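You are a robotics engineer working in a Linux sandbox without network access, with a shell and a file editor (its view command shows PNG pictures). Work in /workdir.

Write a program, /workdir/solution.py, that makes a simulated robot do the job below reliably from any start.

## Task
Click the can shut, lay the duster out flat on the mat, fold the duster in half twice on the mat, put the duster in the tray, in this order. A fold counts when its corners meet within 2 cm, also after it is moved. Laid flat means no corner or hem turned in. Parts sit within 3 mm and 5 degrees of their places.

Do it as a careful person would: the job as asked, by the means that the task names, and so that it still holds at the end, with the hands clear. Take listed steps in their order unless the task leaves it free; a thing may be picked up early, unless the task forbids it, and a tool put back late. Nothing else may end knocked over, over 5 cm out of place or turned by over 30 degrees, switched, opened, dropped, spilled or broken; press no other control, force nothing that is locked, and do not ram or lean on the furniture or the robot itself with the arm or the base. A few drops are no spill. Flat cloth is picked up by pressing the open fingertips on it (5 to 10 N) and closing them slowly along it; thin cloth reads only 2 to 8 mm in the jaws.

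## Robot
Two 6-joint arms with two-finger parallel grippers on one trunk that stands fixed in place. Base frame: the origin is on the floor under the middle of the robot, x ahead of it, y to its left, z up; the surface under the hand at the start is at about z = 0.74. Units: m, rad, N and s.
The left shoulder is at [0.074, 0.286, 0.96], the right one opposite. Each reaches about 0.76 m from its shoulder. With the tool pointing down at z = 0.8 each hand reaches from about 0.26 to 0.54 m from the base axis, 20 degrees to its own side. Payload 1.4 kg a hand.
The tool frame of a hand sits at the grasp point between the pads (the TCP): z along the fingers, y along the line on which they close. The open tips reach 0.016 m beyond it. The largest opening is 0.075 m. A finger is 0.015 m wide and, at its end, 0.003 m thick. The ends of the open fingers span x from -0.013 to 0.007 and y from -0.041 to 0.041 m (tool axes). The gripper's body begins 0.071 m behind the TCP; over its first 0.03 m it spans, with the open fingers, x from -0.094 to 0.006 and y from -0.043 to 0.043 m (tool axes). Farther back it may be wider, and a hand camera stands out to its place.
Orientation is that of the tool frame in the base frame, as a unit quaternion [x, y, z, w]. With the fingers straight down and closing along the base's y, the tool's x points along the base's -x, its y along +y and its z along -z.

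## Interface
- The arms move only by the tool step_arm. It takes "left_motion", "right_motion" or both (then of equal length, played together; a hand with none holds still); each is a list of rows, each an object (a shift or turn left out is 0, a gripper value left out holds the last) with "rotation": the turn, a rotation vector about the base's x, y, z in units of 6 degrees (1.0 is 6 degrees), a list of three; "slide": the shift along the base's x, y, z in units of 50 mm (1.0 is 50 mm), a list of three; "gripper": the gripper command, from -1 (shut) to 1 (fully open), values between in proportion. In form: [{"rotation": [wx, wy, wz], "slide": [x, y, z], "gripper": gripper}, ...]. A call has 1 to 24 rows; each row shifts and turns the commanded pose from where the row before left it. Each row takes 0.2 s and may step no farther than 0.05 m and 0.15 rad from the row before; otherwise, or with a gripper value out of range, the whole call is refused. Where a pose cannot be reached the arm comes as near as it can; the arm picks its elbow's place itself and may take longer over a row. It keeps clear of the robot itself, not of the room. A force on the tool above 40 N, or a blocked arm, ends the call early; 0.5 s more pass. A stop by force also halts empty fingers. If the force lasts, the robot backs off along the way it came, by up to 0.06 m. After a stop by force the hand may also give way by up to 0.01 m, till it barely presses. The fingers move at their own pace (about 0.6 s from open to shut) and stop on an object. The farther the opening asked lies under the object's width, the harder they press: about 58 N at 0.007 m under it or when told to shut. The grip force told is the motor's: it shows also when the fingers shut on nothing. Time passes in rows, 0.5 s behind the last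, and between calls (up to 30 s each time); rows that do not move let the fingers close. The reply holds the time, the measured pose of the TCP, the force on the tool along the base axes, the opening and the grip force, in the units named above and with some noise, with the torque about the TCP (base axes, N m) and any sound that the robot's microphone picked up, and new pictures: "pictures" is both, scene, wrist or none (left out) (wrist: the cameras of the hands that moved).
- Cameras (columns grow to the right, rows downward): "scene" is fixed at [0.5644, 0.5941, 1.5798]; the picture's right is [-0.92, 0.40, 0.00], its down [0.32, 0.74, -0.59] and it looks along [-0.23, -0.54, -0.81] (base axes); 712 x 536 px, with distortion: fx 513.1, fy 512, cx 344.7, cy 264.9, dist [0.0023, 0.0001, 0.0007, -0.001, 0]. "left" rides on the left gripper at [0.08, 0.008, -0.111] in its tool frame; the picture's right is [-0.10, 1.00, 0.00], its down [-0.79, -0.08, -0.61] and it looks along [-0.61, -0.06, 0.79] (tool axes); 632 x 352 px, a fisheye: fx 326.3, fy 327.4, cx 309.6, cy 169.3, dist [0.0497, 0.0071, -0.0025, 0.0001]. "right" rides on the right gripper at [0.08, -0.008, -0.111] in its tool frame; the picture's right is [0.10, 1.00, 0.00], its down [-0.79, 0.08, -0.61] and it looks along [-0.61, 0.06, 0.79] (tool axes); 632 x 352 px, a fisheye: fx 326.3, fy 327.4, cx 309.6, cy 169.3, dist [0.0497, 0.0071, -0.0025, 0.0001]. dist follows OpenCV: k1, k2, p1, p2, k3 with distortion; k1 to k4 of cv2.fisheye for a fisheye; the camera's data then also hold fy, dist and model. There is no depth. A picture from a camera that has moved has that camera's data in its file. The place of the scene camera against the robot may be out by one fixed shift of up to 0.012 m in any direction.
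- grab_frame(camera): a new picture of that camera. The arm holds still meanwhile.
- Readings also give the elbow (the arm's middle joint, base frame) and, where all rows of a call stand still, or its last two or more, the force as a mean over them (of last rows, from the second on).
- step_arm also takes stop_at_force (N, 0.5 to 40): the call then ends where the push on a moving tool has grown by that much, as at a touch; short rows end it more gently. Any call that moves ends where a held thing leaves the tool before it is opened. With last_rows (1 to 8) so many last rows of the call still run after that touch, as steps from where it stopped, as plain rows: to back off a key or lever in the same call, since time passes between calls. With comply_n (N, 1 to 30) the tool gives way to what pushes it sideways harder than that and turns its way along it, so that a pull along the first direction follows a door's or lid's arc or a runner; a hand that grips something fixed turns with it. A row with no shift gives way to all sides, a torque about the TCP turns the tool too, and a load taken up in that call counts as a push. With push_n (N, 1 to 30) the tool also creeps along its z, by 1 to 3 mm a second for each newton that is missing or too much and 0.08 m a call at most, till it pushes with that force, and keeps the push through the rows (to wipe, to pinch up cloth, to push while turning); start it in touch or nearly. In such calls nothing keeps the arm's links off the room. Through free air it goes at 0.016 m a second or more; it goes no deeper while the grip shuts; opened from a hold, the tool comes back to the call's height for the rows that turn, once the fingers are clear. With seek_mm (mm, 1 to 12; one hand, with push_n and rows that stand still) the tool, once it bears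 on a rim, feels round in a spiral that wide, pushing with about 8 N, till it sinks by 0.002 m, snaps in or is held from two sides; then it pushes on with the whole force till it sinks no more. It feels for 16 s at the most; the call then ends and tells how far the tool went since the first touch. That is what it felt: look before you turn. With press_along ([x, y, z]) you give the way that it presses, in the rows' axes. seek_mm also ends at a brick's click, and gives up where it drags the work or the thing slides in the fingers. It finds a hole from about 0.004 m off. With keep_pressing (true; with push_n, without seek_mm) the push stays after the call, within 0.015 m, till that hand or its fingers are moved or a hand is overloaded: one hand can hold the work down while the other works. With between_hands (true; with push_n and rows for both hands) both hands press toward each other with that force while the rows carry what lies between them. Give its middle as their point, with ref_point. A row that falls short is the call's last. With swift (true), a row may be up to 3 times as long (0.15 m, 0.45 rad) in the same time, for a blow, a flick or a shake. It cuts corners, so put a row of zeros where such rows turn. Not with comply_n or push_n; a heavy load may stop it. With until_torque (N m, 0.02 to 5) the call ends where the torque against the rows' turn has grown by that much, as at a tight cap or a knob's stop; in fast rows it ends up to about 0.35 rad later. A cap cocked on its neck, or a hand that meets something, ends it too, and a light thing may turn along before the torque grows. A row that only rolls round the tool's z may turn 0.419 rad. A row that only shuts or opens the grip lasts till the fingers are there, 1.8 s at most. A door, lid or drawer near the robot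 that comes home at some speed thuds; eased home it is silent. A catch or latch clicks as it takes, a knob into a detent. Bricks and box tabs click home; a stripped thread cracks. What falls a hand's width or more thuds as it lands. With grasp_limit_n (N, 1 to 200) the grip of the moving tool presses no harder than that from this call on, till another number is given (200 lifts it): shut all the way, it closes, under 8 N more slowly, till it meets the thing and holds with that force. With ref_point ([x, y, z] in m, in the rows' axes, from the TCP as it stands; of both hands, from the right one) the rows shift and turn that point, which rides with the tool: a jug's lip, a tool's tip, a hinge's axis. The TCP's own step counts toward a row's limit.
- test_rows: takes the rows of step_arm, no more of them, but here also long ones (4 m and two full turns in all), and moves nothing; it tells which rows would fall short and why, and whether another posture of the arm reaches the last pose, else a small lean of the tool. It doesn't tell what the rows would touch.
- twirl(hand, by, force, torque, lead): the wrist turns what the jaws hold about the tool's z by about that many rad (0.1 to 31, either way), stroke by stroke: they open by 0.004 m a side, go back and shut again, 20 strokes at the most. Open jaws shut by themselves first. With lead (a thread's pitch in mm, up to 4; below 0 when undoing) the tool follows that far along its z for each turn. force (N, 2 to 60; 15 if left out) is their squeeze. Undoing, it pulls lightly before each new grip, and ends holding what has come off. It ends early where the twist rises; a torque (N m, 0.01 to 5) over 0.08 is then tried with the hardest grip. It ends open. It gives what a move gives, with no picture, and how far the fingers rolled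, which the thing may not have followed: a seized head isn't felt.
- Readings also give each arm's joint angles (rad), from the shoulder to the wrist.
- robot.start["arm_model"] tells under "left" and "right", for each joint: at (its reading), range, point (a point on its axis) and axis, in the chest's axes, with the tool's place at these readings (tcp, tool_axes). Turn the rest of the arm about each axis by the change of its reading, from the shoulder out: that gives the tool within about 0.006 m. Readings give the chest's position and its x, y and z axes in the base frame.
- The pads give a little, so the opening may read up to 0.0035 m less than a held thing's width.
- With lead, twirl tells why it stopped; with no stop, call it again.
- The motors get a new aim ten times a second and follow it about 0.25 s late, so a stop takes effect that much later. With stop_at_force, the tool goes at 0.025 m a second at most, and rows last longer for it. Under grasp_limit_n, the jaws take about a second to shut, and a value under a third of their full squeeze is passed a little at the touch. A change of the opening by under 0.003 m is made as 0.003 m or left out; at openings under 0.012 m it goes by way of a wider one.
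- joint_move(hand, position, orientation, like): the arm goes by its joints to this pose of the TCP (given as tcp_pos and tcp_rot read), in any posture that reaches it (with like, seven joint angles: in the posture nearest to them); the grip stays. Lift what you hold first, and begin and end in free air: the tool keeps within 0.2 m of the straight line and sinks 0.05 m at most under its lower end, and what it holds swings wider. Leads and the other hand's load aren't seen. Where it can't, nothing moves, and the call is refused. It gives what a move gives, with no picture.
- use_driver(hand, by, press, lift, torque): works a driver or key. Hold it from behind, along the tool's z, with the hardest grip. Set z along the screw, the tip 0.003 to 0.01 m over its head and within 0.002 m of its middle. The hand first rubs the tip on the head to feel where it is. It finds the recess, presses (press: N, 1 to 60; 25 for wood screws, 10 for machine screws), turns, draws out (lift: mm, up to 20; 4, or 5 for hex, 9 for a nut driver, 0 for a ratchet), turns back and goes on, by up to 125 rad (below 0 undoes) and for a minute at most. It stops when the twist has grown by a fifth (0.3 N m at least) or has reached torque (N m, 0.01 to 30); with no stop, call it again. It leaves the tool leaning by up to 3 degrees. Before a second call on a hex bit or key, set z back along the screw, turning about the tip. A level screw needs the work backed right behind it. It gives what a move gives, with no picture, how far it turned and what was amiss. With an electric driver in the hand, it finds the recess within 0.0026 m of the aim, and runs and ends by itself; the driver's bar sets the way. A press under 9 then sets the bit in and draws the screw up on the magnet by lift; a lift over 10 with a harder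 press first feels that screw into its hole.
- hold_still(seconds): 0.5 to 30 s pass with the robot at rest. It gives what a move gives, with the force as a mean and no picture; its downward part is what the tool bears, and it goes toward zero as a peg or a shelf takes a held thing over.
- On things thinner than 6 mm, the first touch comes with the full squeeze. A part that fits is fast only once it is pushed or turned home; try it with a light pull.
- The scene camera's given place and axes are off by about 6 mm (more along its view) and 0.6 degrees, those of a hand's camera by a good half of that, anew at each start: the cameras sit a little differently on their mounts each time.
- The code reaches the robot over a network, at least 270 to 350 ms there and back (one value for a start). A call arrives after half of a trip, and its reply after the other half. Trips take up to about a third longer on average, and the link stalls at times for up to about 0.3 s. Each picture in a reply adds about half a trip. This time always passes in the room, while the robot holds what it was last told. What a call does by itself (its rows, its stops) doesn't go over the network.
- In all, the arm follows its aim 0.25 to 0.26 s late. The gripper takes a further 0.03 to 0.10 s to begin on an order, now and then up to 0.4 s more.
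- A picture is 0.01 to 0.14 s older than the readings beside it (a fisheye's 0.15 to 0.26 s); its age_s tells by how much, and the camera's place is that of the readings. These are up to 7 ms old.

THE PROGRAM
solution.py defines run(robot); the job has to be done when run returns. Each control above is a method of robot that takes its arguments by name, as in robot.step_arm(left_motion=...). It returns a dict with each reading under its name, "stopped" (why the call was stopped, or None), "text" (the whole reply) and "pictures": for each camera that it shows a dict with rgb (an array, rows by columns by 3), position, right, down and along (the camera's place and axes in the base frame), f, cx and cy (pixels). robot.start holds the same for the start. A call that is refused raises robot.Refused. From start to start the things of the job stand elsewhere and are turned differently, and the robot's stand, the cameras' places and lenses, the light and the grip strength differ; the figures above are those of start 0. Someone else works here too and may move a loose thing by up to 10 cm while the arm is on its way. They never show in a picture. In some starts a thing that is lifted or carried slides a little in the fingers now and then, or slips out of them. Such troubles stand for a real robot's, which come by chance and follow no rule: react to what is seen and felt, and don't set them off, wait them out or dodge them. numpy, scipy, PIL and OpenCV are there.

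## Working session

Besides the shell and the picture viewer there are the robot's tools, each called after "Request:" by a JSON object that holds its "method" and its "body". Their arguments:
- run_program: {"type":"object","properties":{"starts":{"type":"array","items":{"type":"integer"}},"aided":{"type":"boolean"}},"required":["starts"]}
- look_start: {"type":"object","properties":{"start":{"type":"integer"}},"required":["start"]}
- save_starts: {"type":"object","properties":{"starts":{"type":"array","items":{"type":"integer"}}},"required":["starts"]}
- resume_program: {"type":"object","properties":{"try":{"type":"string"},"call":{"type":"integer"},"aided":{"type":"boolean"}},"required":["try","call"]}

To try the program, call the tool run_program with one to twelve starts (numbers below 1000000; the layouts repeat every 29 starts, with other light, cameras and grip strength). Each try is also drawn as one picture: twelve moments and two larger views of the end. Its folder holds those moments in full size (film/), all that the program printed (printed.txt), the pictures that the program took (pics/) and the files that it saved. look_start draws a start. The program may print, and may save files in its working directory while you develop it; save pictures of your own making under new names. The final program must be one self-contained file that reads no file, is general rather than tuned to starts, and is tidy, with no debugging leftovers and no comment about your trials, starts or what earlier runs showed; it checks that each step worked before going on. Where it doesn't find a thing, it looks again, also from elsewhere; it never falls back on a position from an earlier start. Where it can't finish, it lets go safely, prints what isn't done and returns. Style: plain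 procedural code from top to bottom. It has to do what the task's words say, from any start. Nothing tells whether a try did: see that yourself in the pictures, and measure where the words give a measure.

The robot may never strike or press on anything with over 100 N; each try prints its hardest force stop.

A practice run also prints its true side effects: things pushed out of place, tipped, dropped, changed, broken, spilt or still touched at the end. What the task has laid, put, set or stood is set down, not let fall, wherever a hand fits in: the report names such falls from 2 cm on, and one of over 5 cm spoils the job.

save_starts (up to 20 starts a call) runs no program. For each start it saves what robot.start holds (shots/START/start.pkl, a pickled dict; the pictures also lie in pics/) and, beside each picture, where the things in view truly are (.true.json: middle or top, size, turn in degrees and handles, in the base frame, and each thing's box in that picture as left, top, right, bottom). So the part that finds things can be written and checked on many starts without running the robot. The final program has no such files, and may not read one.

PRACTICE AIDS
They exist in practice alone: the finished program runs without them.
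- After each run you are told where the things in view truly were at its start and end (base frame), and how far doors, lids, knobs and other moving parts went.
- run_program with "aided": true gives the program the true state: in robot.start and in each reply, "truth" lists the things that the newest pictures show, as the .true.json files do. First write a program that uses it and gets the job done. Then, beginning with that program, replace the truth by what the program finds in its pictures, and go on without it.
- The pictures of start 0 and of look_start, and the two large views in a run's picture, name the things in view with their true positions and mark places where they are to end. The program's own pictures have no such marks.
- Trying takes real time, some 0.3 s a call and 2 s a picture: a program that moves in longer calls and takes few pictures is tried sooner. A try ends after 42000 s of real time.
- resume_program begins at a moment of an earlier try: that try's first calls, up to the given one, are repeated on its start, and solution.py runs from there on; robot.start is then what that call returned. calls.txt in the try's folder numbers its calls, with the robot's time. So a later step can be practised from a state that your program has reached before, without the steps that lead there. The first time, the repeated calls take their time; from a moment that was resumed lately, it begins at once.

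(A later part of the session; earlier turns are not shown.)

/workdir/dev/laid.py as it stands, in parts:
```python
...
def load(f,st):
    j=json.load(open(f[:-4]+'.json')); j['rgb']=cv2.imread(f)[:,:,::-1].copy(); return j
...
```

```bash
cd /workdir/dev; cat things.py can.py tray.py
```

```text
# ---------------------------------------------------------------- finding things

CAN = {"colour": "yellow", "radius": 0.0255, "height": 0.038}
LID = {"colour": "greenish", "radius": 0.0285, "height": 0.012}
TRAY_SIDE, TRAY_HEIGHT = 0.225, 0.03


def ring_mean(image, inner, outer):
    steps = np.arange(-int(outer), int(outer) + 1)
    far = np.hypot(*np.meshgrid(steps, steps))
    kernel = ((far >= inner) & (far <= outer)).astype(np.float32)
    return cv2.filter2D(image.astype(np.float32), -1, kernel / kernel.sum())


def find_disc(view, disc, centre, reach, level=None):
    """The middle of a round top within reach of a point, and how much of its rim shows (0 to 1)."""
    cell = 0.002 if reach > 0.2 else 0.001 if reach > 0.03 else 0.0005
    level, place = level or disc["height"], camera_pose(view)[0]
    grid, log, seen = overhead(view, centre, reach + disc["radius"] + 0.02, level, cell)
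    log = cv2.GaussianBlur(log, (0, 0), 0.8)
    toward, drop = (place[:2] - centre[:2]) / cell, disc["height"] / (place[2] - TABLE - level + disc["height"])
    gx, gy = (cv2.Sobel(log, -1, *order) / (8000 * cell) for order in ((0, 1), (1, 0)))
    radius, score = disc["radius"] / cell, np.zeros(seen.shape, np.float32)
    for angle in range(0, 180, 6):
        c, s = direction(angle)
        edge = np.linalg.norm(c * gx + s * gy, axis=2) - np.linalg.norm(c * gy - s * gx, axis=2)
        edge = (np.clip(edge, 0, None) / (np.abs(edge) + 0.04) * seen).astype(np.float32)
        for spoke in (radius * direction(angle), -radius * direction(angle)):
            foot = reach < 0.03 and (toward - spoke) @ spoke > 0
            rims = [(spoke, 0.4), (spoke + drop * (toward - spoke), 0.6)] if foot else [(spoke, 1.0)]
            for (x, y), weight in rims:
                score += weight / 60 * cv2.warpAffine(edge, np.float32([[1, 0, -y], [0, 1, -x]]), edge.shape)
    paint = colour(log, disc["colour"]) & seen
    score *= (ring_mean(paint, 0, 0.85 * radius) > 0.45) & (np.linalg.norm(grid - centre[:2], axis=2) < reach)
    if disc is CAN:
        score *= 1 - ring_mean(paint, 1.15 * radius, 1.35 * radius)
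    best = np.unravel_index(score.argmax(), score.shape)
    near = np.clip(score - 0.85 * score[best], 0, None) * (np.linalg.norm(grid - grid[best], axis=2) < 0.005) + 1e-12
    return np.tensordot(near, grid, 2) / near.sum(), float(score[best])


def find_tray(view):
    """The tray's middle and turn, or None if the view does not show all of it."""
    cell, centre = 0.002, S["mat"][:2] + [0, 0.25]
    grid, foot, _ = overhead(view, centre, 0.36, 0.002, cell)
    _, rim, seen = overhead(view, centre, 0.36, TRAY_HEIGHT, cell)
    for part in blobs(tidy(colour(foot, "blue") & colour(rim, "blue") & seen), 0.01 / cell ** 2):
        middle, size, turn = cv2.minAreaRect(grid[part].astype(np.float32))
        if np.abs(np.array(size) - TRAY_SIDE).max() < 0.022:
            return np.array(middle), wrap(turn, 90)
    return None


def ring(centre, radius, top):
    return np.array([above(centre + radius * direction(a), top) for a in range(0, 360, 15)])


def clutter(view, centre, reach):
    """Posts on the coloured things that lie round a point."""
    grid, log, seen = overhead(view, centre, reach, 0.005, 0.003)
    mask = tidy((np.ptp(log, axis=2) > 0.45) & (log.max(2) > 4) & ~colour(log, "green") & seen, 2)
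    return np.c_[grid[mask], np.where(colour(log, "yellow")[mask], TABLE + 0.06, TABLE + 0.03)][::2]


def hand_view(hand):
    return views()[hand] if hand in S["reply"].get("pictures", {}) else look(hand)


def search(disc, hand):
    """Find a disc in the scene picture, or else by sweeping the hand's camera over the table."""
    centre = S["mat"][:2] + [0, -0.2]
    xy, score = find_disc(look(), disc, centre, 0.4)
    for spot in centre + [(-0.08, -0.05), (0.06, -0.05), (-0.08, -0.25), (0.0, 0.12)]:
        if score > 0.35:
            break
        travel({hand: posed(hand, above(spot, 0.24), 0)}, pictures="wrist")
        xy, score = find_disc(hand_view(hand), disc, spot, 0.22)
    return xy if score > 0.35 else None


def search_tray():
    """Find the tray in the scene picture, or else from high above with the left hand's camera."""
    tray = find_tray(look())
    for dx, dy in ((0.0, 0.3), (-0.06, 0.25), (0.06, 0.35)):
        if tray is None:
            travel({"left": posed("left", above(S["mat"][:2] + [dx + 0.03, dy], 0.36), 0, 10)}, pictures="wrist")
            tray = find_tray(hand_view("left"))
    return tray


def tray_posts(middle, turn):
    along = np.linspace(-1, 1, 21)[:, None]
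    return np.array([above(xy, TRAY_HEIGHT) for a in turn + np.arange(0, 360, 90)
                     for xy in middle + TRAY_SIDE / 2 * (direction(a) + along * direction(a + 90))])


# ---------------------------------------------------------------- the can

def stance(hand, places, width, posts, leans=(0, -5, 5, -10, 10, -15, 15, 20)):
    """The turn at each of these places, and one lean for all, that is easy to reach and clear of the posts."""
    def best_turn(p, lean):
        outward = heading(p - shoulder(hand))
        return min((abs(off) / 90 + 30 * max(0, 0.2 - margin(hand, p, tool(outward + off, lean)))
                    + 150 * max(0, 0.025 - clearance(hand_points(p, tool(outward + off, lean), width), posts)), outward + off)
                   for off in range(-90, 91, 15))

    options = {lean: [best_turn(p, lean) for p in places] for lean in leans}
    lean = min(leans, key=lambda lean: abs(lean) / 20 + sum(cost for cost, _ in options[lean]))
    return [tool(yaw, lean) for _, yaw in options[lean]], lean


def take_lid(hand, lid, level, can):
    """Grip the lid, which lies at this height; gives the hand's lean, or None."""
    places, posts = [above(lid, level + 0.002), above(can, 0.032)], np.zeros((0, 3))
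    for distance, reach in ((0.12, 0.13), (0.04, 0.025)):
        (R, _), lean = stance(hand, places, OPEN, posts)
        travel({hand: (places[0] - distance * R[:, 2], R)}, 0.1, {hand: OPEN}, pictures="wrist")
        view = hand_view(hand)
        lid, score = find_disc(view, LID, lid, reach, level + LID["height"])
        if score < 0.35:
            return None
        places[0] = above(lid, level + 0.002)
        if level == 0:
            posts = clutter(view, lid, 0.12)
    spot = places[0] + 0.004 * R[:, 0] * [1, 1, 0]
    if lower({hand: (spot, R)}):
        S["lid_level"] = height(hand) - level
        grip([hand], [0], grasp_limit_n=24)
    return lean if 0.05 < opening(hand) < 0.064 else None


def seat_lid(hand, can, lean):
    """Carry the lid to the can and feel it down over the rim; gives the can's place, or None."""
    aside, level, width = 0.075, 0.085, 6
    for _ in range(6):
        (R,), _ = stance(hand, [above(can, 0.032)], 0.06, np.zeros((0, 3)), [lean])
        side = R[:, 1] * np.sign(R[:, 1] @ (S["lid_from"][0] - above(can, 0.04)))
        travel({hand: (above(can, 0.04) + aside * side - (level - 0.04) * R[:, 2] - 0.015 * R[:, 0], R)}, 0.085, pictures="wrist")
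        view, tip = hand_view(hand), pose(hand)[0][:2]
        lid, rim = find_disc(view, LID, tip, 0.02, height(hand) + LID["height"] - S["lid_level"])
        if rim < 0.3 or opening(hand) < 0.05:
            return None
        seen, rim = find_disc(view, CAN, can, 0.13)
        print("can", seen, rim, lid - tip)
        ready = rim > 0.35 and length(seen - can) < 0.025 and aside > 0
        can, aside, level = (seen, 0.075, 0.085) if rim > 0.35 else (can, 0.0, 0.18)
        if ready:
            spot = tip + find_disc(view, CAN, can, 0.01)[0] - lid
            travel({hand: (above(spot, 0.056), R)}, 0.085)
            settle({hand: above(spot, 0.047)}, 0.0012, 4)
            grip([hand], [0] * 8, push_n=8, seek_mm=width, press_along=[0, 0, -1])
            show("seek", [hand])
            if height(hand) - S["lid_level"] < 0.035 or width > 8:
                return can
            width += 2
    return None


def put_lid_down(hand):
    """Set a lid that is still in the hand back on the table, and open the hand."""
    if opening(hand) > 0.02 and opening(hand) < 0.07:
        travel({hand: (S["lid_from"][0] + 0.02 * UP, S["lid_from"][1])}, 0.085)
        shift([hand], -0.025 * UP, 0.005, stop_at_force=5)
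    grip([hand], [OPEN] * 2, grasp_limit_n=200)


def press_lid(hand, can):
    """Press on the lid with the fingertips; gives where it lies and the height of its top, or None."""
    R = aim(hand)[1]
    move({hand: (above(can, 0.04) - 0.045 * R[:, 2], R)}, 0.02, rest=2, pictures="wrist")
    lid, score = find_disc(hand_view(hand), LID, can, 0.025, 0.045)
    if score < 0.35:
        return None
    for off in (0.004, -0.006):
        if "snap" in S["heard"] or "click" in S["heard"]:
            break
        spot = lid + off * R[:2, 0]
        move({hand: (above(spot, 0.065), R)}, 0.02, {hand: 0.02}, rest=2)
        settle({hand: above(spot, 0.056)})
        grip([hand], [0.02] * 14, push_n=30, press_along=[0, 0, -1])
        S["lid_top"] = height(hand)
        show("press", [hand])
        move({hand: (above(aim(hand)[0], 0.09), R)}, 0.012, rest=1)
        travel({hand: aim(hand)}, 0.05)
    return lid


def close_can():
    hand, lid, level = "right", None, 0.0
    for _ in range(6):
        if level == 0:
            park()
            can, lid = search(CAN, hand), search(LID, hand)
            if can is None or lid is None:
                continue
        lean = take_lid(hand, lid, level, can)
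        S["lid_from"], S["heard"], level = pose(hand), "", 0.0
        can = None if lean is None else seat_lid(hand, can, lean)
        if can is None:
            put_lid_down(hand)
            continue
        grip([hand], [OPEN] * 2, grasp_limit_n=200)
        lid = press_lid(hand, can)
        if "snap" in S["heard"] or "click" in S["heard"]:
            S["can"] = can
            return True
        if lid is not None:
            level = S["lid_top"] - LID["height"]
    return False


# ---------------------------------------------------------------- the tray

def wall_grip(tray, wall, along, flip, lean):
    """The hand's pose on one of the tray's walls."""
    middle, turn = tray
    xy = middle + (TRAY_SIDE / 2 - 0.003) * direction(turn + wall) + along * direction(turn + wall + 90)
    return above(xy, 0.013), tool(turn + wall + flip, lean)


def slide_tray(tray, goal, posts):
    """Slide the tray by one wall; gives the hand's poses at the start and the end, or None."""
    hand = "left"
    goal = goal[0], tray[1] + wrap(goal[1] - tray[1], 90)

    def cost(choice):
        poses = [wall_grip(place, *choice) for place in (tray, goal)]
        return (abs(choice[1]) * 10 + abs(choice[3]) / 20 + 30 * max(0, 0.3 - min(margin(hand, *p) for p in poses))
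                + sum(abs(wrap(heading(-R[:, 0]) - heading(p - shoulder(hand)))) / 180 for p, R in poses)
                + 150 * max(0, 0.03 - min(clearance(hand_points(*p, 0.045), posts) for p in poses)))

    choice = min(((wall, along, flip, lean) for wall in (0, 90, 180, 270) for along in (-0.06, 0, 0.06)
                  for flip in (-90, 90) for lean in (0, 10, 20)), key=cost)
    p, R = wall_grip(tray, *choice)
    travel({hand: (p + 0.035 * UP, R)}, widths={hand: 0.045})
    settle({hand: p + 0.03 * UP}, 0.004)
    if not (shift([hand], -0.028 * UP, 0.005, stop_at_force=8) and settle({hand: p}, 0.003)):
        return None
    grip([hand], [0], grasp_limit_n=25)
    if not 0.0015 < opening(hand) < 0.012:
        return None
    before, off = pose(hand), aim(hand)[0] - pose(hand)[0]
    rows = int(max(length(goal[0] - tray[0]) / 0.015, abs(goal[1] - tray[1]) / 4)) + 1
    path = [wall_grip((tray[0] + t * (goal[0] - tray[0]), tray[1] + t * (goal[1] - tray[1])), *choice) for t in np.arange(1, rows + 1) / rows]
    play({hand: [(q + off * UP, Q) for q, Q in path] + [None] * 2})
    settle({hand: path[-1][0]}, 0.004, 1)
    return before, pose(hand)


def move_tray(goal, posts, tolerance):
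    """Bring the tray to a place, looking after each slide. The place that it came from is kept."""
    slid = None
    for attempt in range(5):
        tray = search_tray()
        if tray is None:
            park()
            continue
        if slid and "tray_home" not in S:
            (p0, R0), (p1, R1) = slid
            back = R0 @ R1.T
            S["tray_home"] = p0[:2] + back[:2, :2] @ (tray[0] - p1[:2]), tray[1] + heading(back[:, 0])
        S["tray"], place = tray, goal(tray)
        if length(place[0] - tray[0]) < tolerance and abs(wrap(place[1] - tray[1], 90)) < 6:
            return True
        if attempt < 4:
            slid = slide_tray(tray, place, posts)
            grip(["left"], [0.045] * 2, grasp_limit_n=200)
            shift(["left"], 0.06 * UP, 0.02)
            park()
    return False


def clear_mat():
    """Slide the tray off the mat, to its left."""
    x, y, turn, _, half = S["mat"]
    return move_tray(lambda tray: (np.array([np.clip(tray[0][0], x - 0.05, 0.5), y + half + 0.145]), np.degrees(turn)), np.zeros((0, 3)), 0.015)
```

```bash
cd /workdir/dev; cat see.py cloth.py fold.py dbg.py e18.py e20.py off.py last.py
```

```text
# ---------------------------------------------------------------- seeing the duster

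HEM = 0.29
STEP = 0.002


def covered(view):
    """The pixels that the robot itself fills."""
    log = view["log"]
    if view["name"] == "scene":
        return tidy((np.ptp(log, axis=2) < 0.22) & (log.max(2) < 4.3), 5).astype(np.uint8)
    mask = np.zeros(log.shape[:2], np.uint8)
    points = project(view, hand_points(*to_true(view["name"], view["pivot"], view["tool"]), view["opening"]))
    fingers = points[:30].reshape(5, 2, 3, 2)
    for part in (fingers[:, 0], fingers[:, 1], fingers[4]):
        cv2.fillConvexPoly(mask, cv2.convexHull(part.reshape(-1, 2).astype(np.int32)), 1)
    return cv2.dilate(mask, np.ones((9, 9), np.uint8))


def duster_border(view, centre, half, level=0.003):
    """The duster's outline, anticlockwise in even steps, and which of its points are not hidden."""
    cell = 0.0015 if half > 0.2 else 0.001
    grid, log, seen = overhead(view, centre, half, level, cell)
    parts = blobs(tidy(colour(log, "yellow") & seen), 0.001 / cell ** 2)
    if not parts:
        return np.zeros((0, 2)), np.zeros(0, bool)
    hidden = ~seen | (overhead(dict(view, log=covered(view)), centre, half, level, cell)[1] > 0)
    hidden[[0, -1]] = hidden[:, [0, -1]] = True
    hidden = cv2.dilate(hidden.astype(np.uint8), np.ones((5, 5), np.uint8)) > 0
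    columns, rows = max(cv2.findContours(parts[0].astype(np.uint8), cv2.RETR_EXTERNAL, cv2.CHAIN_APPROX_NONE)[0], key=len)[:, 0].T
    points = sum(np.roll(grid[rows, columns], k, axis=0) for k in (-1, 0, 1)) / 3
    walked = np.r_[0, np.cumsum(np.linalg.norm(np.diff(points, axis=0), axis=1))]
    picks = np.searchsorted(walked, np.arange(0, walked[-1], STEP))
    if cv2.contourArea(points.astype(np.float32), True) < 0:
        picks = picks[::-1]
    return points[picks], ~hidden[rows, columns][picks]


def hem_from(border, sure, start, way):
    """The straight stretch of outline that leaves a point: a point on it, its direction and its length."""
    found = border[start], unit(border[(start + 10 * way) % len(border)] - border[start]), 0.0
    for reach in (0.025, 0.04, 0.06, 0.08, 0.12, 0.16, 0.2, 0.25):
        picks = (start + way * np.arange(4, int(reach / STEP))) % len(border)
        middle = border[picks].mean(0)
        along, across = np.linalg.svd(border[picks] - middle, full_matrices=False)[2]
        if not sure[picks].all() or np.abs((border[picks] - middle) @ across).max() > 0.002 + 0.025 * reach:
            break
        found = (middle, along * np.sign(along @ found[1]), reach) if reach < 0.1 else found[:2] + (reach,)
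    return found


def corners_of(border, sure):
    """The outline's tips. Ways and hems are the directions and straight lengths to the right and left, seen from outside."""
    ahead, behind = np.roll(border, -10, axis=0) - border, np.roll(border, 10, axis=0) - border
    angles = np.degrees(np.arctan2(behind[:, 1], behind[:, 0]) - np.arctan2(ahead[:, 1], ahead[:, 0])) % 360
    sharpest = np.min([np.roll(angles, k) for k in range(-7, 8)], axis=0) if len(border) else angles
    corners = []
    for i in np.nonzero((angles == sharpest) & (angles < 140) & sure)[0]:
        (a, right, hem_a), (b, left, hem_b) = hem_from(border, sure, i, 1), hem_from(border, sure, i, -1)
        angle, tip = (heading(left) - heading(right)) % 360, border[i]
        if 60 < angle < 120 and min(hem_a, hem_b) > 0:
            tip = a + right * np.linalg.solve(np.c_[right, -left], b - a)[0]
        blunt = np.linalg.norm(border - tip, axis=1).min()
        corners.append({"tip": tip, "point": border[i], "angle": angle, "inward": heading(right) + angle / 2, "ways": (right, left),
                        "hems": (hem_a, hem_b), "blunt": blunt, "clean": abs(angle - 90) < 15 and min(hem_a, hem_b) > 0.03 and blunt < 0.008})
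    return corners


def corners_in(view, centre, half, level=0.003):
    return corners_of(*duster_border(view, centre, half, level))


# ---------------------------------------------------------------- handling the duster

PRESS = {"push_n": 7, "press_along": [0, 0, -1]}


def obstacles(hand):
    """Posts on the can, the tray and the other hand."""
    other = OTHER[hand]
    return np.vstack([ring(S["can"], 0.03, 0.045), tray_posts(*S["tray"]), hand_points(*pose(other), opening(other))])


def facing(hand, xy, yaw, lean=0, width=0.04, flips=(0, 180)):
    """The cheapest way to stand on a point with the fingers facing about along yaw or against it: its cost, turn and flip."""
    p, posts, best = above(xy, 0.0), obstacles(hand), (np.inf, None, 0)
    for flip in flips:
        for off in (0, 15, -15, 30, -30, 45, -45):
            cost = abs(off) / 30 + flip / 180
            if cost < best[0]:
                R = posed(hand, p, yaw + flip + off, lean)[1]
                cost += (4 * (1 + R[2, 2]) + 30 * max(0, 0.2 - margin(hand, p, R))
                         + 200 * max(0, 0.015 - clearance(hand_points(p, R, width), posts)))
                best = min(best, (cost, R, flip), key=lambda choice: choice[0])
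    return best


def hover(hand, xy, R, distance, width=0.04):
    """Look at a point from this far back along the fingers."""
    travel({hand: (above(xy, 0.0) - distance * R[:, 2] + 0.5 * max(0, distance - 0.06) * R[:, 0], R)}, 0.1, {hand: width}, pictures="wrist")
    return hand_view(hand)


def pinch(hand, xy, R, width=0.04):
    """Press the open fingertips on flat cloth, close them slowly and lift a little."""
    if not lower({hand: (above(xy, 0.008), R)}, widths={hand: width}):
        return False
    grip([hand], [width] * 5, **PRESS)
    shut([hand], 6, **PRESS)
    z = height(hand)
    move({hand: (above(aim(hand)[0], 0.02), R)}, 0.012, rest=1)
    print(" pinch %s yaw %.0f lean %.0f z %.1f o %.1f" % (hand, heading(R[:, 1]) - 90, np.degrees(np.arcsin(-R[2, 0])), z * 1000, opening(hand) * 1000))
    return holding([hand])


def take_corner(hand, corner, flips=(0, 180)):
    """Pinch a corner that lies flat, after a close look at it."""
    for bite in (0.012, 0.017, 0.022):
        cost, R, S["flip"][hand] = facing(hand, corner["tip"], corner["inward"], flips=flips)
        near = [c for c in corners_in(hover(hand, corner["tip"], R, 0.07), corner["tip"], 0.1)
                if length(c["tip"] - corner["tip"]) < 0.035 and abs(wrap(c["inward"] - corner["inward"])) < 45]
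        if not near or cost > 6:
            return False
        corner = min(near, key=lambda c: length(c["tip"] - corner["tip"]))
        if pinch(hand, corner["point"] + bite * direction(corner["inward"]), R):
            return True
    return False


def take_tip(hand, middle, tip):
    """Creep up on a tip that stands out of the heap till the fingers catch its very end."""
    outward = unit(tip - middle)
    for distance in (0.14, 0.06):
        R = facing(hand, tip, heading(-outward), 20, flips=(0,))[1]
        border, sure = duster_border(hover(hand, tip, R, distance), tip, 0.12, 0.012)
        near = border[sure & (np.linalg.norm(border - tip, axis=1) < 0.3 * distance)]
        if not len(near):
            return False
        tip = near[np.argmax(near @ outward)]
    ahead = unit(-R[:2, 0])
    lower({hand: (above(tip - 0.014 * ahead, 0.004), R)})
    for k in range(9):
        if shut([hand]):
            print(" crept", k, opening(hand))
            return True
        grip([hand], [0.04])
        move({hand: (aim(hand)[0] + above(tip + (0.005 * k - 0.009) * ahead, 0.004) - pose(hand)[0], R)}, rest=1)
    return False


def trail(hand, twist):
    """Let the duster hang from one hand, then draw it onto the mat so that its lowest corner trails flat; gives that corner."""
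    side, other = SIDE[hand], OTHER[hand]
    start = np.array([S["mat"][0] / 2 + 0.19, np.clip(S["mat"][1] - 0.13 * side, -0.05, 0.28)])
    way, yaw = direction(100 * side), -side * (70 + twist)
    move({hand: posed(hand, above(aim(hand)[0], max(0.2, height(hand))), heading(aim(hand)[1][:, 1]) - 90, 20, 70)}, 0.03)
    move({hand: posed(hand, above((start + aim(hand)[0][:2]) / 2, 0.42), yaw, 30, 70)}, 0.03)
    move({hand: posed(hand, above(start, 0.43), yaw, 30, 70)}, 0.03, rest=4)
    report("hang")
    for along, level in ((0.0, 0.39), (0.1, 0.32), (0.31, 0.13)):
        move({hand: posed(hand, above(start + along * way, level), yaw, 20, 70)}, 0.025)
    if not holding([hand]):
        return None
    spot, held = start + 0.01 * way, pose(hand)[0][:2]
    tips = corners_in(hover(other, spot, posed(other, above(spot, 0.1), 80 * side)[1], 0.17, OPEN), spot, 0.19)
    return max(tips, key=lambda c: length(c["tip"] - held), default=None)


def hold_apart(x, y, span, level, yaw=40, step=0.025, **options):
    """Both hands side by side across the table, turned toward each other."""
    return move({hand: posed(hand, above((x, y + span / 2 * SIDE[hand]), level), (S["flip"][hand] / 2 - yaw) * SIDE[hand], 100 * level, 70)
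                 for hand in HANDS}, step, **options)


def near_edge():
    return max(S["mat"][0] - S["mat"][3] + 0.02, 0.245)


def find_neighbour(hand):
    """With a corner in one hand, bring the next corner out onto the mat and take it with the other hand."""
    other, k = OTHER[hand], HANDS.index(hand)
    for twist in (0, 30, -30, 0):
        tail = trail(hand, twist)
        print(" tail", tail and (tail["tip"], round(tail["angle"]), tail["hems"], round(length(tail["tip"] - pose(hand)[0][:2]), 3)))
        if tail is None or tail["clean"] and tail["hems"][k] > 0.05:
            break
        park([other])
    else:
        return False
    if tail is None:
        return False
    spot = tail["tip"] + 0.06 * tail["ways"][k]
    yaw = heading(pose(hand)[0][:2] - spot)
    R = facing(other, spot, yaw, flips=(0,))[1]
    travel({other: (above(spot, 0.04), R)}, 0.06, {other: 0.04})
    if not any(pinch(other, spot + bite * tail["ways"][1 - k], R) for bite in (0.01, 0.016)):
        return False
    S["flip"] = {"left": 0, "right": 0}
    x, y = near_edge(), S["mat"][1]
    hold_apart(x + 0.06, y, 0.26, 0.2, 60)
    hold_apart(x, y, 0.3, 0.27, 60, rest=2)
    report("hang2")
    for along, level in ((0.0, 0.24), (0.1, 0.17), (0.27, 0.05)):
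        hold_apart(x + along, y, 0.3, level, 50)
    if not holding(HANDS):
        return False
    grip([other], [0.02, 0.04, 0.04])
    spot, held = np.array([x + 0.07, y]), pose(hand)[0][:2]
    tips = [c for c in corners_in(hover(other, spot, posed(other, above(spot, 0.1), 30 * SIDE[hand])[1], 0.16, OPEN), spot, 0.19)
            if c["clean"] and 0.2 < length(c["tip"] - held) < 0.31]
    print(" next", [(c["tip"], c["hems"], round(length(c["tip"] - held), 3)) for c in tips]); report("wedge")
    return bool(tips) and take_corner(other, min(tips, key=lambda c: c["tip"][0]), (0,))


def lay_out():
    """Let the duster hang from two corners, then draw it flat onto the mat toward the robot."""
    x, y = near_edge(), S["mat"][1]
    middle = (aim("left")[0] + aim("right")[0]) / 2
    hold_apart(middle[0], middle[1], 0.22, 0.15)
    hold_apart(x + 0.15, y, 0.25, 0.34)
    hold_apart(x + 0.3, y, 0.26, 0.34, rest=3)
    report("hang3")
    for along, level in ((0.35, 0.29), (0.25, 0.21), (0.12, 0.1), (0.012, 0.012)):
        hold_apart(x + along, y, 0.26, level)
    return holding(HANDS)


def let_go(hands=HANDS):
    grip(hands, [0.01, 0.02, 0.03, 0.04, 0.04])
    shift(hands, 0.06 * UP, 0.02)
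    park()


# ---------------------------------------------------------------- folding

def four_corners(view, centre, half, face=0.0, level=0.003):
    """The outline's tips toward near right, far right, far left and near left, and the share of their quadrangle that it fills."""
    border, sure = duster_border(view, centre, half, level)
    tips = corners_of(border, sure)
    if len(tips) < 4:
        return None, 0.0
    four = [max(tips, key=lambda c: c["tip"] @ direction(face + a)) for a in (-135, -45, 45, 135)]
    area = cv2.contourArea(np.float32([c["tip"] for c in four]))
    return four, cv2.contourArea(border.astype(np.float32)) / (area + 1e-9)


def abreast(centre, level, span, face):
    """Poses of both hands side by side, turned toward each other; close together they lean apart."""
    toe, spread = np.interp(span, (0.12, 0.2), (15, 35)), np.interp(span, (0.12, 0.2), (18, 0))
    return {hand: reaching(hand, above(centre + side * span / 2 * direction(face + 90), level),
                           rot(-side * np.radians(spread) * np.r_[direction(face), 0]) @ tool(face - side * toe))
            for hand, side in SIDE.items()}


def sweep(start, face, span, stops, **options):
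    """Carry both hands through these stops, each a way ahead of the start and a height."""
    paths, last = {hand: [] for hand in HANDS}, {hand: aim(hand) for hand in HANDS}
    for ahead, level in stops:
        goals = abreast(start + ahead * direction(face), level, span, face)
        rows = max(len(line(hand, last[hand], goals[hand], 0.025)) for hand in HANDS)
        for hand in HANDS:
            paths[hand] += line(hand, last[hand], goals[hand], rows=rows)
        last = goals
    play({hand: path + [None] * 2 for hand, path in paths.items()}, **options)


def lay_folded(start, face, span, bites):
    """Lay the hanging duster's lower half on the mat, then bring the held corners back onto its corners."""
    sweep(start, face, span, [(-0.05, 0.31)]); pairs('hang')
    sweep(start, face, span, [(-0.05, 0.26), (0.04, 0.19), (0.215, 0.09)]); pairs('half')
    sweep(start, face, span, [(0.15, 0.08), (0.045, 0.035)], pictures="wrist"); pairs('back')
    spots = {}
    for hand, view in views().items():
        side = SIDE[hand]
        guess = start + 0.02 * direction(face) + side * (span / 2 + 0.015) * direction(face + 90)
        tips = [c for c in corners_in(view, guess, 0.09) if abs(wrap(c["inward"] - face + 45 * side)) < 35]
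        print(hand, [(c["tip"], round(c["angle"]), round(c["blunt"] * 1000)) for c in tips])
        if not tips:
            return False
        corner = min(tips, key=lambda c: c["tip"] @ direction(face))
        spots[hand] = corner["tip"] + bites[hand] * direction(face - 45 * side)
    across = spots["left"] - spots["right"]
    goals = abreast((spots["left"] + spots["right"]) / 2, 0.012, span, heading(across) - 90)
    move(goals, 0.015, rest=1)
    settle({hand: p for hand, (p, R) in goals.items()}, 0.003, 2); grip(HANDS, [0], pictures="wrist"); pairs('over')
    grip(HANDS, [0.02, 0.03, 0.03])
    shift(HANDS, 0.07 * UP, 0.01, rest=1, pictures="wrist")
    return True


def fold_first():
    face, middle = -60, (pose("left")[0] + pose("right")[0])[:2] / 2
    start = np.clip([0.42, 0.19], S["mat"][:2] - [0.02, 0.03], S["mat"][:2] + [0.02, 0.03]) - HEM / 4 * direction(face)
    move(abreast(middle + [0.05, 0], 0.15, 0.255, 0), 0.025)
    move(abreast(start, 0.31, 0.255, -25), 0.025)
    return lay_folded(start, face, 0.255, {"left": 0.012, "right": 0.012})


def fold_again(a, b):
    face = heading(a["tip"] - b["tip"]) - 90
    R = facing("left", a["tip"], face - 45, flips=(0,))[1]
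    near = corners_in(hover("left", a["tip"], R, 0.07, 0.05), a["tip"], 0.1)
    a = min(near, key=lambda c: length(c["tip"] - a["tip"]))
    if not pinch("left", a["tip"] + 0.015 * direction(face - 45), R, 0.05):
        return False
    pairs('A')
    away = rot(-np.radians(38) * np.r_[direction(face), 0])
    move({"left": easiest("left", above(pose("left")[0][:2] + 0.02 * direction(face + 70), 0.03), (away @ tool(face, pitch) for pitch in (0, -10, -20)))}, rest=2); pairs('A up')
    spot = pose("left")[0][:2] + 0.11 * direction(face - 100)
    R = posed("right", above(spot, 0), face)[1]
    near = corners_in(hover("right", spot, R, 0.07, 0.04), spot, 0.1)
    b = min(near, key=lambda c: length(c["tip"] - spot)); print(b["tip"], b["inward"], length(b["tip"] - pose("left")[0][:2]))
    if not pinch("right", b["tip"] + 0.013 * direction(b["inward"]), posed("right", above(spot, 0), b["inward"] - 35)[1], 0.04):
        return False
    pairs('B')
    middle, span = (pose("left")[0] + pose("right")[0])[:2] / 2, length((pose("left")[0] - pose("right")[0])[:2])
    print("span", span)
    span = 0.105
    move(abreast(middle + 0.06 * direction(face), 0.15, span, face), 0.025)
    return lay_folded(np.array([0.33, np.clip(0.05, S["mat"][1] - 0.04, S["mat"][1] + 0.04)]), 15, span, {"left": 0.015, "right": 0.012})
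import time, pickle, os
np.set_printoptions(precision=3, suppress=True, linewidth=170)
T0 = time.time()
def truth(name="duster"):
    for cam in ("scene", "right", "left"):
        r = [t for t in S["robot"].grab_frame(camera=cam)["truth"] if t["name"] == name]
        if r: return r[0]
    return {"centre": None}
def frame():
    m = np.array([t for t in S["robot"].start["truth"] if t["name"] == "mat"][0]["top"]) if "off" not in S else None
    if m is not None: S["off"] = m
    return lambda p: np.r_[S["mat"][:2], 0] + (np.array(p) - S["off"] * [1, 1, 0]) @ rot([0, 0, S["mat"][2]]).T
def cloth(tag=""):
    t = truth(); c = frame()(t["own_corners"])
    d = [round(float(np.linalg.norm(c[i] - c[j])), 3) for i, j in [(0, 1), (1, 2), (2, 3), (3, 0), (0, 2), (1, 3)]]
    print("%.0f" % S["reply"]["time"], tag, c.round(3).tolist(), t["lies_open"], t["top_z"], d)
    return c
def show(tag, hands=HANDS):
    r = S["reply"]
    print("%.0f %s" % (r["time"], tag), *["%s p%s aim%s f%s o%.4f" % (h[0], pose(h)[0], aim(h)[0], r[h + "_wrist_force"], r[h + "_opening"]) for h in hands], (r["stopped"] or "")[24:90])
def keep():
    pickle.dump({k: v for k, v in S.items() if k not in ("robot", "reply")}, open("state.pkl", "wb"))
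def restore(robot, name):
    begin(robot); a = S["aim"]
    S.update(pickle.load(open("/workdir/runs/%s/state.pkl" % name, "rb"))); S["aim"] = a
def both(x,yc,w,h,yaw=25,step=0.025,least=15,**o):
    move({hd: posed(hd,above((x,yc+w/2*SIDE[hd]),h),-yaw*SIDE[hd],least,65) for hd in HANDS},step,**o)
def note(tag):
    c = frame()(truth()["own_corners"]); 
    print("%.0f"%S["reply"]["time"], tag, (c*100).round(0).astype(int).tolist(), *["%s%s %.1f"%(h[0],(pose(h)[0]*100).round(0).astype(int).tolist(),opening(h)*1000) for h in HANDS if opening(h)<0.03])
    return c
def dists(c): return [round(length(c[i]-c[j])*100) for i,j in [(0,1),(1,2),(2,3),(3,0),(0,2),(1,3)]]
def startno(): return int(os.getcwd().split('start')[-1])
def true_corners(): return frame()(truth()['own_corners'])
def report(tag):
    t=truth(); c=frame()(t['own_corners']); print(tag,'open %.2f top %.3f'%(t['lies_open'],t['top_z']),dists(c)); return c,frame()(t['centre']),t['lies_open']
import sys
_play=play
def play(paths,widths=None,**o):
    ok=_play(paths,widths,**o); r=S['reply']; f=sys._getframe(1); names=[]
    while f and len(names)<3:
        if f.f_code.co_name not in ('move','shift','grip','<genexpr>'): names.append(f.f_code.co_name)
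        f=f.f_back
    with open('log.txt','a') as out:
        print('%.0f'%r['time'],'<'.join(names[:2]),*['%s %s d%s y%.0f p%.0f r%.1f f%s o%.1f'%(h[0],np.round((pose(h)[0]-TABLE*UP)*1000).astype(int),np.round((aim(h)[0]-pose(h)[0])*1000).astype(int),heading(pose(h)[1][:,1])-90,np.degrees(np.arcsin(-pose(h)[1][2,0])),np.degrees(np.arcsin(pose(h)[1][2,1])),np.round(r[h+'_wrist_force']).astype(int),opening(h)*1000) for h in paths],'STOP '+r['stopped'][:110] if r['stopped'] else '',r.get('heard') or '',*[l[:150] for l in r['text'].split('\n') if not l.startswith(('left_','right_','left joints','right joints','time','chest','stopped','heard')) and 'picture' not in l and l.strip()],file=out)
    return ok
def pairs(tag):
    t=truth(); c=frame()(t['own_corners']); print(tag,'open %.2f top %.3f'%(t['lies_open'],t['top_z']),((c-TABLE*UP)*1000).round().astype(int).tolist(),dists(c)); return c
def setup(robot):
    begin(robot); survey(); frame(); park(); S['flip']={'left':0,'right':0}
    S['can']=search(CAN,'right'); clear_mat(); keep()
def heap():
    v=look(); border,sure=duster_border(v,S['mat'][:2]+[0.05,-0.2],0.35,0.02)
    middle=border.mean(0); R=posed('right',above(middle,0.1),heading(middle-shoulder('right')[:2]),10)[1]
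    border,sure=duster_border(hover('right',middle,R,0.2,OPEN),middle,0.19,0.015)
    middle=(border.min(0)+border.max(0))/2
    tip=border[np.argmax(border@direction(-135))]
    c=true_corners(); print('tip',tip-c[1,:2],c[1,2])
    return middle,tip
def run(robot):
    setup(robot)
    if take_tip('right',*heap()) and find_neighbour('right'): lay_out()
    let_go(); report('end'); keep()
def run(robot):
    restore(robot,'038_start5')
    four,fill=four_corners(look(),S['mat'][:2],0.26,-60)
    f=heading(four[3]['tip']-four[0]['tip'])
    fold_again(four[0],{'tip':four[0]['tip']+0.14*direction(f-90)}); park(); pairs('done'); keep()
# offline access to the pictures of a run
import sys,glob,cv2,numpy as np,json,pickle,os
exec(open('/workdir/dev/core.py').read()); exec(open('/workdir/dev/things.py').read())
np.set_printoptions(precision=3, suppress=True, linewidth=170)
_s=pickle.load(open('/workdir/shots/0/start.pkl','rb')); MOUNT={}
for h in HANDS:
    p,R=read_pose(h,_s); c=_s['pictures'][h]; MOUNT[h]=R.T@(np.array(c['position'])-p), R.T@np.array([c['right'],c['down'],c['along']]).T
def state(run):
    S.clear(); S.update(pickle.load(open(run+'/state.pkl','rb')))
def view_of(f,w=0.04):
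    j=json.load(open(f[:-4]+'.json')); j['rgb']=cv2.imread(f)[:,:,::-1].copy(); name=f[:-4].split('_')[-1]; rep=None
    if name!='scene':
        R=np.array([j['right'],j['down'],j['along']]).T@MOUNT[name][1].T; R=Rotation.from_matrix(R)
        rep={name+'_opening':w,name+'_tcp_pos':np.array(j['position'])-R.apply(MOUNT[name][0]),name+'_tcp_rot':R.as_quat()}
    return make_view(name,rep,j)
def true_of(n):
    T={}
    for f in glob.glob(f'/workdir/shots/{n%29}/pics/*.true.json'):
        for t in json.load(open(f))['things']: T[t['name']+('_top' if 'top' in t and t['name']=='tray' else '')]=t
    return T
def mine(T,p): return S['mat'][:2]+rot([0,0,S['mat'][2]])[:2,:2]@(np.array(p[:2])-T['mat']['top'][:2])
def replay_survey(run):
    fs=sorted(glob.glob(run+'/pics/*.png')); S.clear()
    S.update(edges=[], white={}, tip={hand: np.zeros(3) for hand in HANDS}, error={"scene": np.zeros(6), "left": np.zeros(ERROR_TERMS), "right": np.zeros(ERROR_TERMS)})
    fs=[f for f in fs if int(os.path.basename(f)[:3])>0]
    find_mat(view_of([f for f in fs if 'scene' in f][0])); shots={}
    for h in HANDS:
        shots[h]=[view_of(f) for f in [f for f in fs if h in os.path.basename(f)][:4]]
        for v in shots[h]: remember_edges(v)
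    calibrate((40, 20, 10, 5, 3, 1.5, 1.5))
    for h in HANDS: S['tip'][h]=find_fingertips(h,shots[h])
    return shots
exec(open('/workdir/dev/see.py').read())
def top(v,c,half,level=0.003,size=260,mark=True,tag=''):
    g=np.linspace(half,-half,size); X,Y=np.meshgrid(c[0]+g,c[1]+g,indexing='ij')
    px=project(v,np.c_[X.ravel(),Y.ravel(),np.full(X.size,TABLE+level)]).reshape(size,size,2)
    im=sample(v['rgb'],px)[:,:,::-1].copy()
    im[(px[...,0]<0)|(px[...,1]<0)|(px[...,0]>v['rgb'].shape[1])|(px[...,1]>v['rgb'].shape[0])]=0
    P=lambda p: tuple(int(x) for x in ((half-(np.array(p[:2])-c))/2/half*size)[::-1])
    if mark:
        for k in corners_in(v,np.array(c),half,level):
            col=(255,0,0) if k['clean'] else (0,0,255)
            for w,l in zip(k['ways'],k['hems']): cv2.line(im,P(k['tip']),P(k['tip']+w*max(l,0.005)),col,1)
    cv2.putText(im,tag,(3,12),0,.42,(255,255,255),2); cv2.putText(im,tag,(3,12),0,.42,(0,0,200),1)
    return im
def tile(ims,cols):
    ims=list(ims)
    while len(ims)%cols: ims.append(0*ims[0])
    cv2.imwrite('/workdir/tmp/a.png',np.vstack([np.hstack(ims[i:i+cols]) for i in range(0,len(ims),cols)]))
def pics(r,name,first=0,last=9999): return [f for f in sorted(glob.glob(r+f'/pics/*{name}.png')) if first<=int(os.path.basename(f).split('_')[0])<=last]
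def tagof(f): return f.split('/')[-3][9:]+':'+os.path.basename(f)[:5]
import sys,glob,cv2,numpy as np,os
r=sorted(glob.glob('/workdir/runs/*'))[-1] if sys.argv[1]=='-' else '/workdir/runs/'+sys.argv[1]
n=int(sys.argv[2]); cols=int(sys.argv[3]) if len(sys.argv)>3 else 3; W=1260//cols
fs=[f for f in sorted(glob.glob(r+'/pics/*.png')) if 'scene' not in f or len(sys.argv)>4][-n:]
ims=[]
for f in fs:
    im=cv2.imread(f)
    if 'scene' in f: im=im[130:130+264,120:120+474]
    im=cv2.resize(im,(W,W*352//632),interpolation=cv2.INTER_AREA); cv2.putText(im,os.path.basename(f)[:-4],(3,12),0,.45,(0,0,255),1); ims.append(im)
while len(ims)%cols: ims.append(0*ims[0])
cv2.imwrite('/workdir/tmp/a.png',np.vstack([np.hstack(ims[i:i+cols]) for i in range(0,len(ims),cols)]))
```

```bash
cd /workdir/runs; ls | tail -5; cat 039*/printed.txt; tail -32 039*/log.txt | cut -c1-260; cat /workdir/shots/5/pics/000_scene.true.json | python3 -c "
import json,sys
d=json.load(sys.stdin)
for k,v in d.items():
    if k!='things': print(k,v)
for t in d['things']: print(t)"
```

```text
035_start5
036_start5
037_start5
038_start5
039_start5
 pinch left yaw -15 lean -0 z 1.2 o 3.0
A open 0.46 top 0.773 [[509, 312, 9], [278, 162, 25], [287, 158, 30], [510, 310, 1]] [28, 1, 27, 1, 27, 28]
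A up open 0.45 top 0.779 [[504, 311, 9], [263, 183, 33], [273, 189, 38], [504, 309, 1]] [27, 1, 26, 1, 26, 27]
[0.288 0.095] 48.77818683082858 0.08384260907194513
 pinch right yaw 14 lean -0 z 2.5 o 2.2
B open 0.43 top 0.779 [[504, 311, 9], [263, 181, 33], [273, 188, 38], [505, 309, 1]] [27, 1, 26, 1, 26, 28]
span 0.07510296905521772
hang open 0.11 top 1.064 [[293, 276, 80], [247, 201, 310], [255, 202, 319], [287, 254, 72]] [25, 1, 25, 2, 25, 25]
half open 0.34 top 0.857 [[366, 269, 1], [506, 264, 107], [516, 264, 115], [365, 257, 7]] [18, 1, 19, 1, 19, 17]
back open 0.25 top 0.791 [[366, 269, 1], [343, 225, 42], [352, 225, 49], [364, 257, 7]] [6, 1, 5, 1, 7, 5]
right [(array([0.394, 0.125]), 108, 1)]
left []
done open 0.26 top 0.773 [[366, 270, 1], [336, 221, 22], [341, 214, 25], [364, 259, 7]] [6, 1, 5, 1, 7, 5]
241 travel<hover l [269 166  74] d[ 2  3 -4] y-14 p-0 r0.1 f[ 0 -1  1] o50.0  
243 lower<pinch l [281 158  31] d[10 -2 -3] y-14 p-1 r0.5 f[-2  1  1] o50.0  
244 settle<lower l [293 154  26] d[ 9  0 -3] y-14 p-1 r0.4 f[-2  0  2] o50.0  
246 lower<pinch l [296 152  11] d[ 6  2 -4] y-14 p-1 r0.3 f[-1  0  1] o50.0  
247 settle<lower l [295 154   8] d[ 2  5 -4] y-14 p-0 r0.2 f[ 0 -1  2] o50.0  
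248 settle<lower l [290 157   5] d[ 3  4 -1] y-14 p-1 r0.4 f[1 0 0] o50.0  
249 settle<lower l [290 158   5] d[5 2 1] y-14 p-1 r0.4 f[ 0 -1  0] o50.0  
251 pinch<fold_again l [292 156   1] d[ 2  4 -9] y-14 p-0 r0.1 f[-1  1  6] o50.0  
254 shut<pinch l [293 155   1] d[ 2  5 -9] y-14 p-0 r-0.3 f[-1  1  9] o3.2  
255 pinch<fold_again l [287 158  10] d[ 8  2 10] y-14 p-2 r-0.0 f[ 0  0 -2] o3.0  
259 fold_again<run l [274 179  21] d[ 9 -1  9] y30 p-9 r-36.4 f[ 1  0 -2] o3.0  
264 travel<hover r [311  73  87] d[ -3   0 -17] y30 p1 r0.4 f[0 1 0] o39.7  
266 lower<pinch r [295  99  22] d[2 6 6] y15 p-0 r-0.3 f[-1 -4  0] o39.7  
267 settle<lower r [299 109  27] d[-1  3  6] y14 p1 r0.5 f[-3 -5  1] o39.7  
269 settle<lower r [296 105  23] d[0 3 9] y14 p-0 r-0.1 f[2 1 0] o39.7  
270 lower<pinch r [299 108  16] d[-3  0  0] y14 p1 r0.6 f[1 0 2] o39.7  
272 settle<lower r [296 104   5] d[-2  1  3] y14 p1 r0.3 f[1 0 1] o39.7  
273 settle<lower r [296 104   5] d[-2  2  6] y14 p0 r0.5 f[ 0 -2  1] o39.7  
274 settle<lower r [296 103   5] d[-1  4  8] y14 p0 r0.2 f[-2 -3  0] o39.7  
276 pinch<fold_again r [296 104   3] d[-1  3 -9] y14 p0 r0.3 f[-3 -5  4] o39.7  
279 shut<pinch r [295 106   3] d[-1  1 -9] y14 p0 r0.5 f[-2 -6  7] o2.2  
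280 pinch<fold_again r [296 106   4] d[-1  1 16] y14 p0 r0.5 f[2 3 3] o2.2  
283 fold_again<run l [311 207 143] d[-1 10  7] y16 p3 r-20.2 f[ 2 -2 -2] o3.0 r [361 129 119] d[ 3 -2 31] y50 p19 r18.8 f[0 3 0] o2.2  
286 sweep<lay_folded l [265 195 301] d[3 6 9] y-4 p15 r-24.8 f[ 0 -2 -2] o3.0 r [297 108 286] d[-2 -9 24] y39 p20 r26.4 f[ 0  2 -2] o2.2  
291 sweep<lay_folded l [519 261  92] d[ 5  9 -2] y0 p4 r-18.3 f[-6  0  0] o3.0 r [541 165  79] d[11  3 11] y48 p49 r20.9 f[-5 -3  1] o2.2  
295 sweep<lay_folded l [354 220  29] d[6 6 6] y0 p2 r-18.9 f[ 4 -1 -2] o3.0 r [389 128  30] d[-2 -3  5] y35 p14 r21.3 f[-5 -3  1] o2.2  
300 travel<park l [214 405 222] d[6 5 8] y21 p-2 r-0.7 f[ 0  0 -1] o74.5 r [ 217 -412  210] d[ 3  2 20] y-20 p0 r0.1 f[-2  2 -2] o74.8  
time_s 0.0
{'name': 'wax can', 'centre': [0.385, -0.018, 0.759], 'size': [0.054, 0.054, 0.039], 'yaw': 49.0, 'tilt': 0, 'foot_top_z': [0.74, 0.779], 'box': [260, 379, 309, 434]}
{'name': 'wax can lid', 'centre': [0.328, -0.136, 0.746], 'size': [0.058, 0.058, 0.013], 'yaw': 102.0, 'tilt': 0, 'foot_top_z': [0.74, 0.753], 'box': [153, 439, 209, 488]}
{'name': 'duster', 'centre': [0.566, -0.032, 0.761], 'corners': [[0.632, -0.092, 0.752], [0.673, -0.028, 0.752], [0.509, 0.027, 0.781], [0.477, -0.042, 0.762]], 'top_z': 0.816, 'own_corners': [[0.52, 0.029, 0.741], [0.477, -0.042, 0.762], [0.624, -0.02, 0.742], [0.635, 0.037, 0.754]], 'lies_open': 0.22, 'box': [343, 397, 523, 545]}
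{'name': 'mat', 'top': [0.46, 0.205, 0.74], 'size': [0.348, 0.38], 'yaw': -90.0}
{'name': 'tray', 'top': [0.529, 0.399, 0.744], 'size': [0.214, 0.214], 'yaw': -69.0}
{'name': 'crayon', 'centre': [0.371, -0.261, 0.748], 'size': [0.1, 0.016, 0.018], 'yaw': -20.0, 'tilt': 30, 'foot_top_z': [0.736, 0.759], 'box': [96, 526, 124, 546]}
{'name': 'tray', 'centre': [0.529, 0.399, 0.755], 'size': [0.225, 0.225, 0.03], 'yaw': -69.0, 'tilt': 0, 'foot_top_z': [0.74, 0.77], 'box': [443, 222, 613, 330]}
```

```bash
cd /workdir/dev; python3 last.py - 15 3 s
```

```text
(no output)
```

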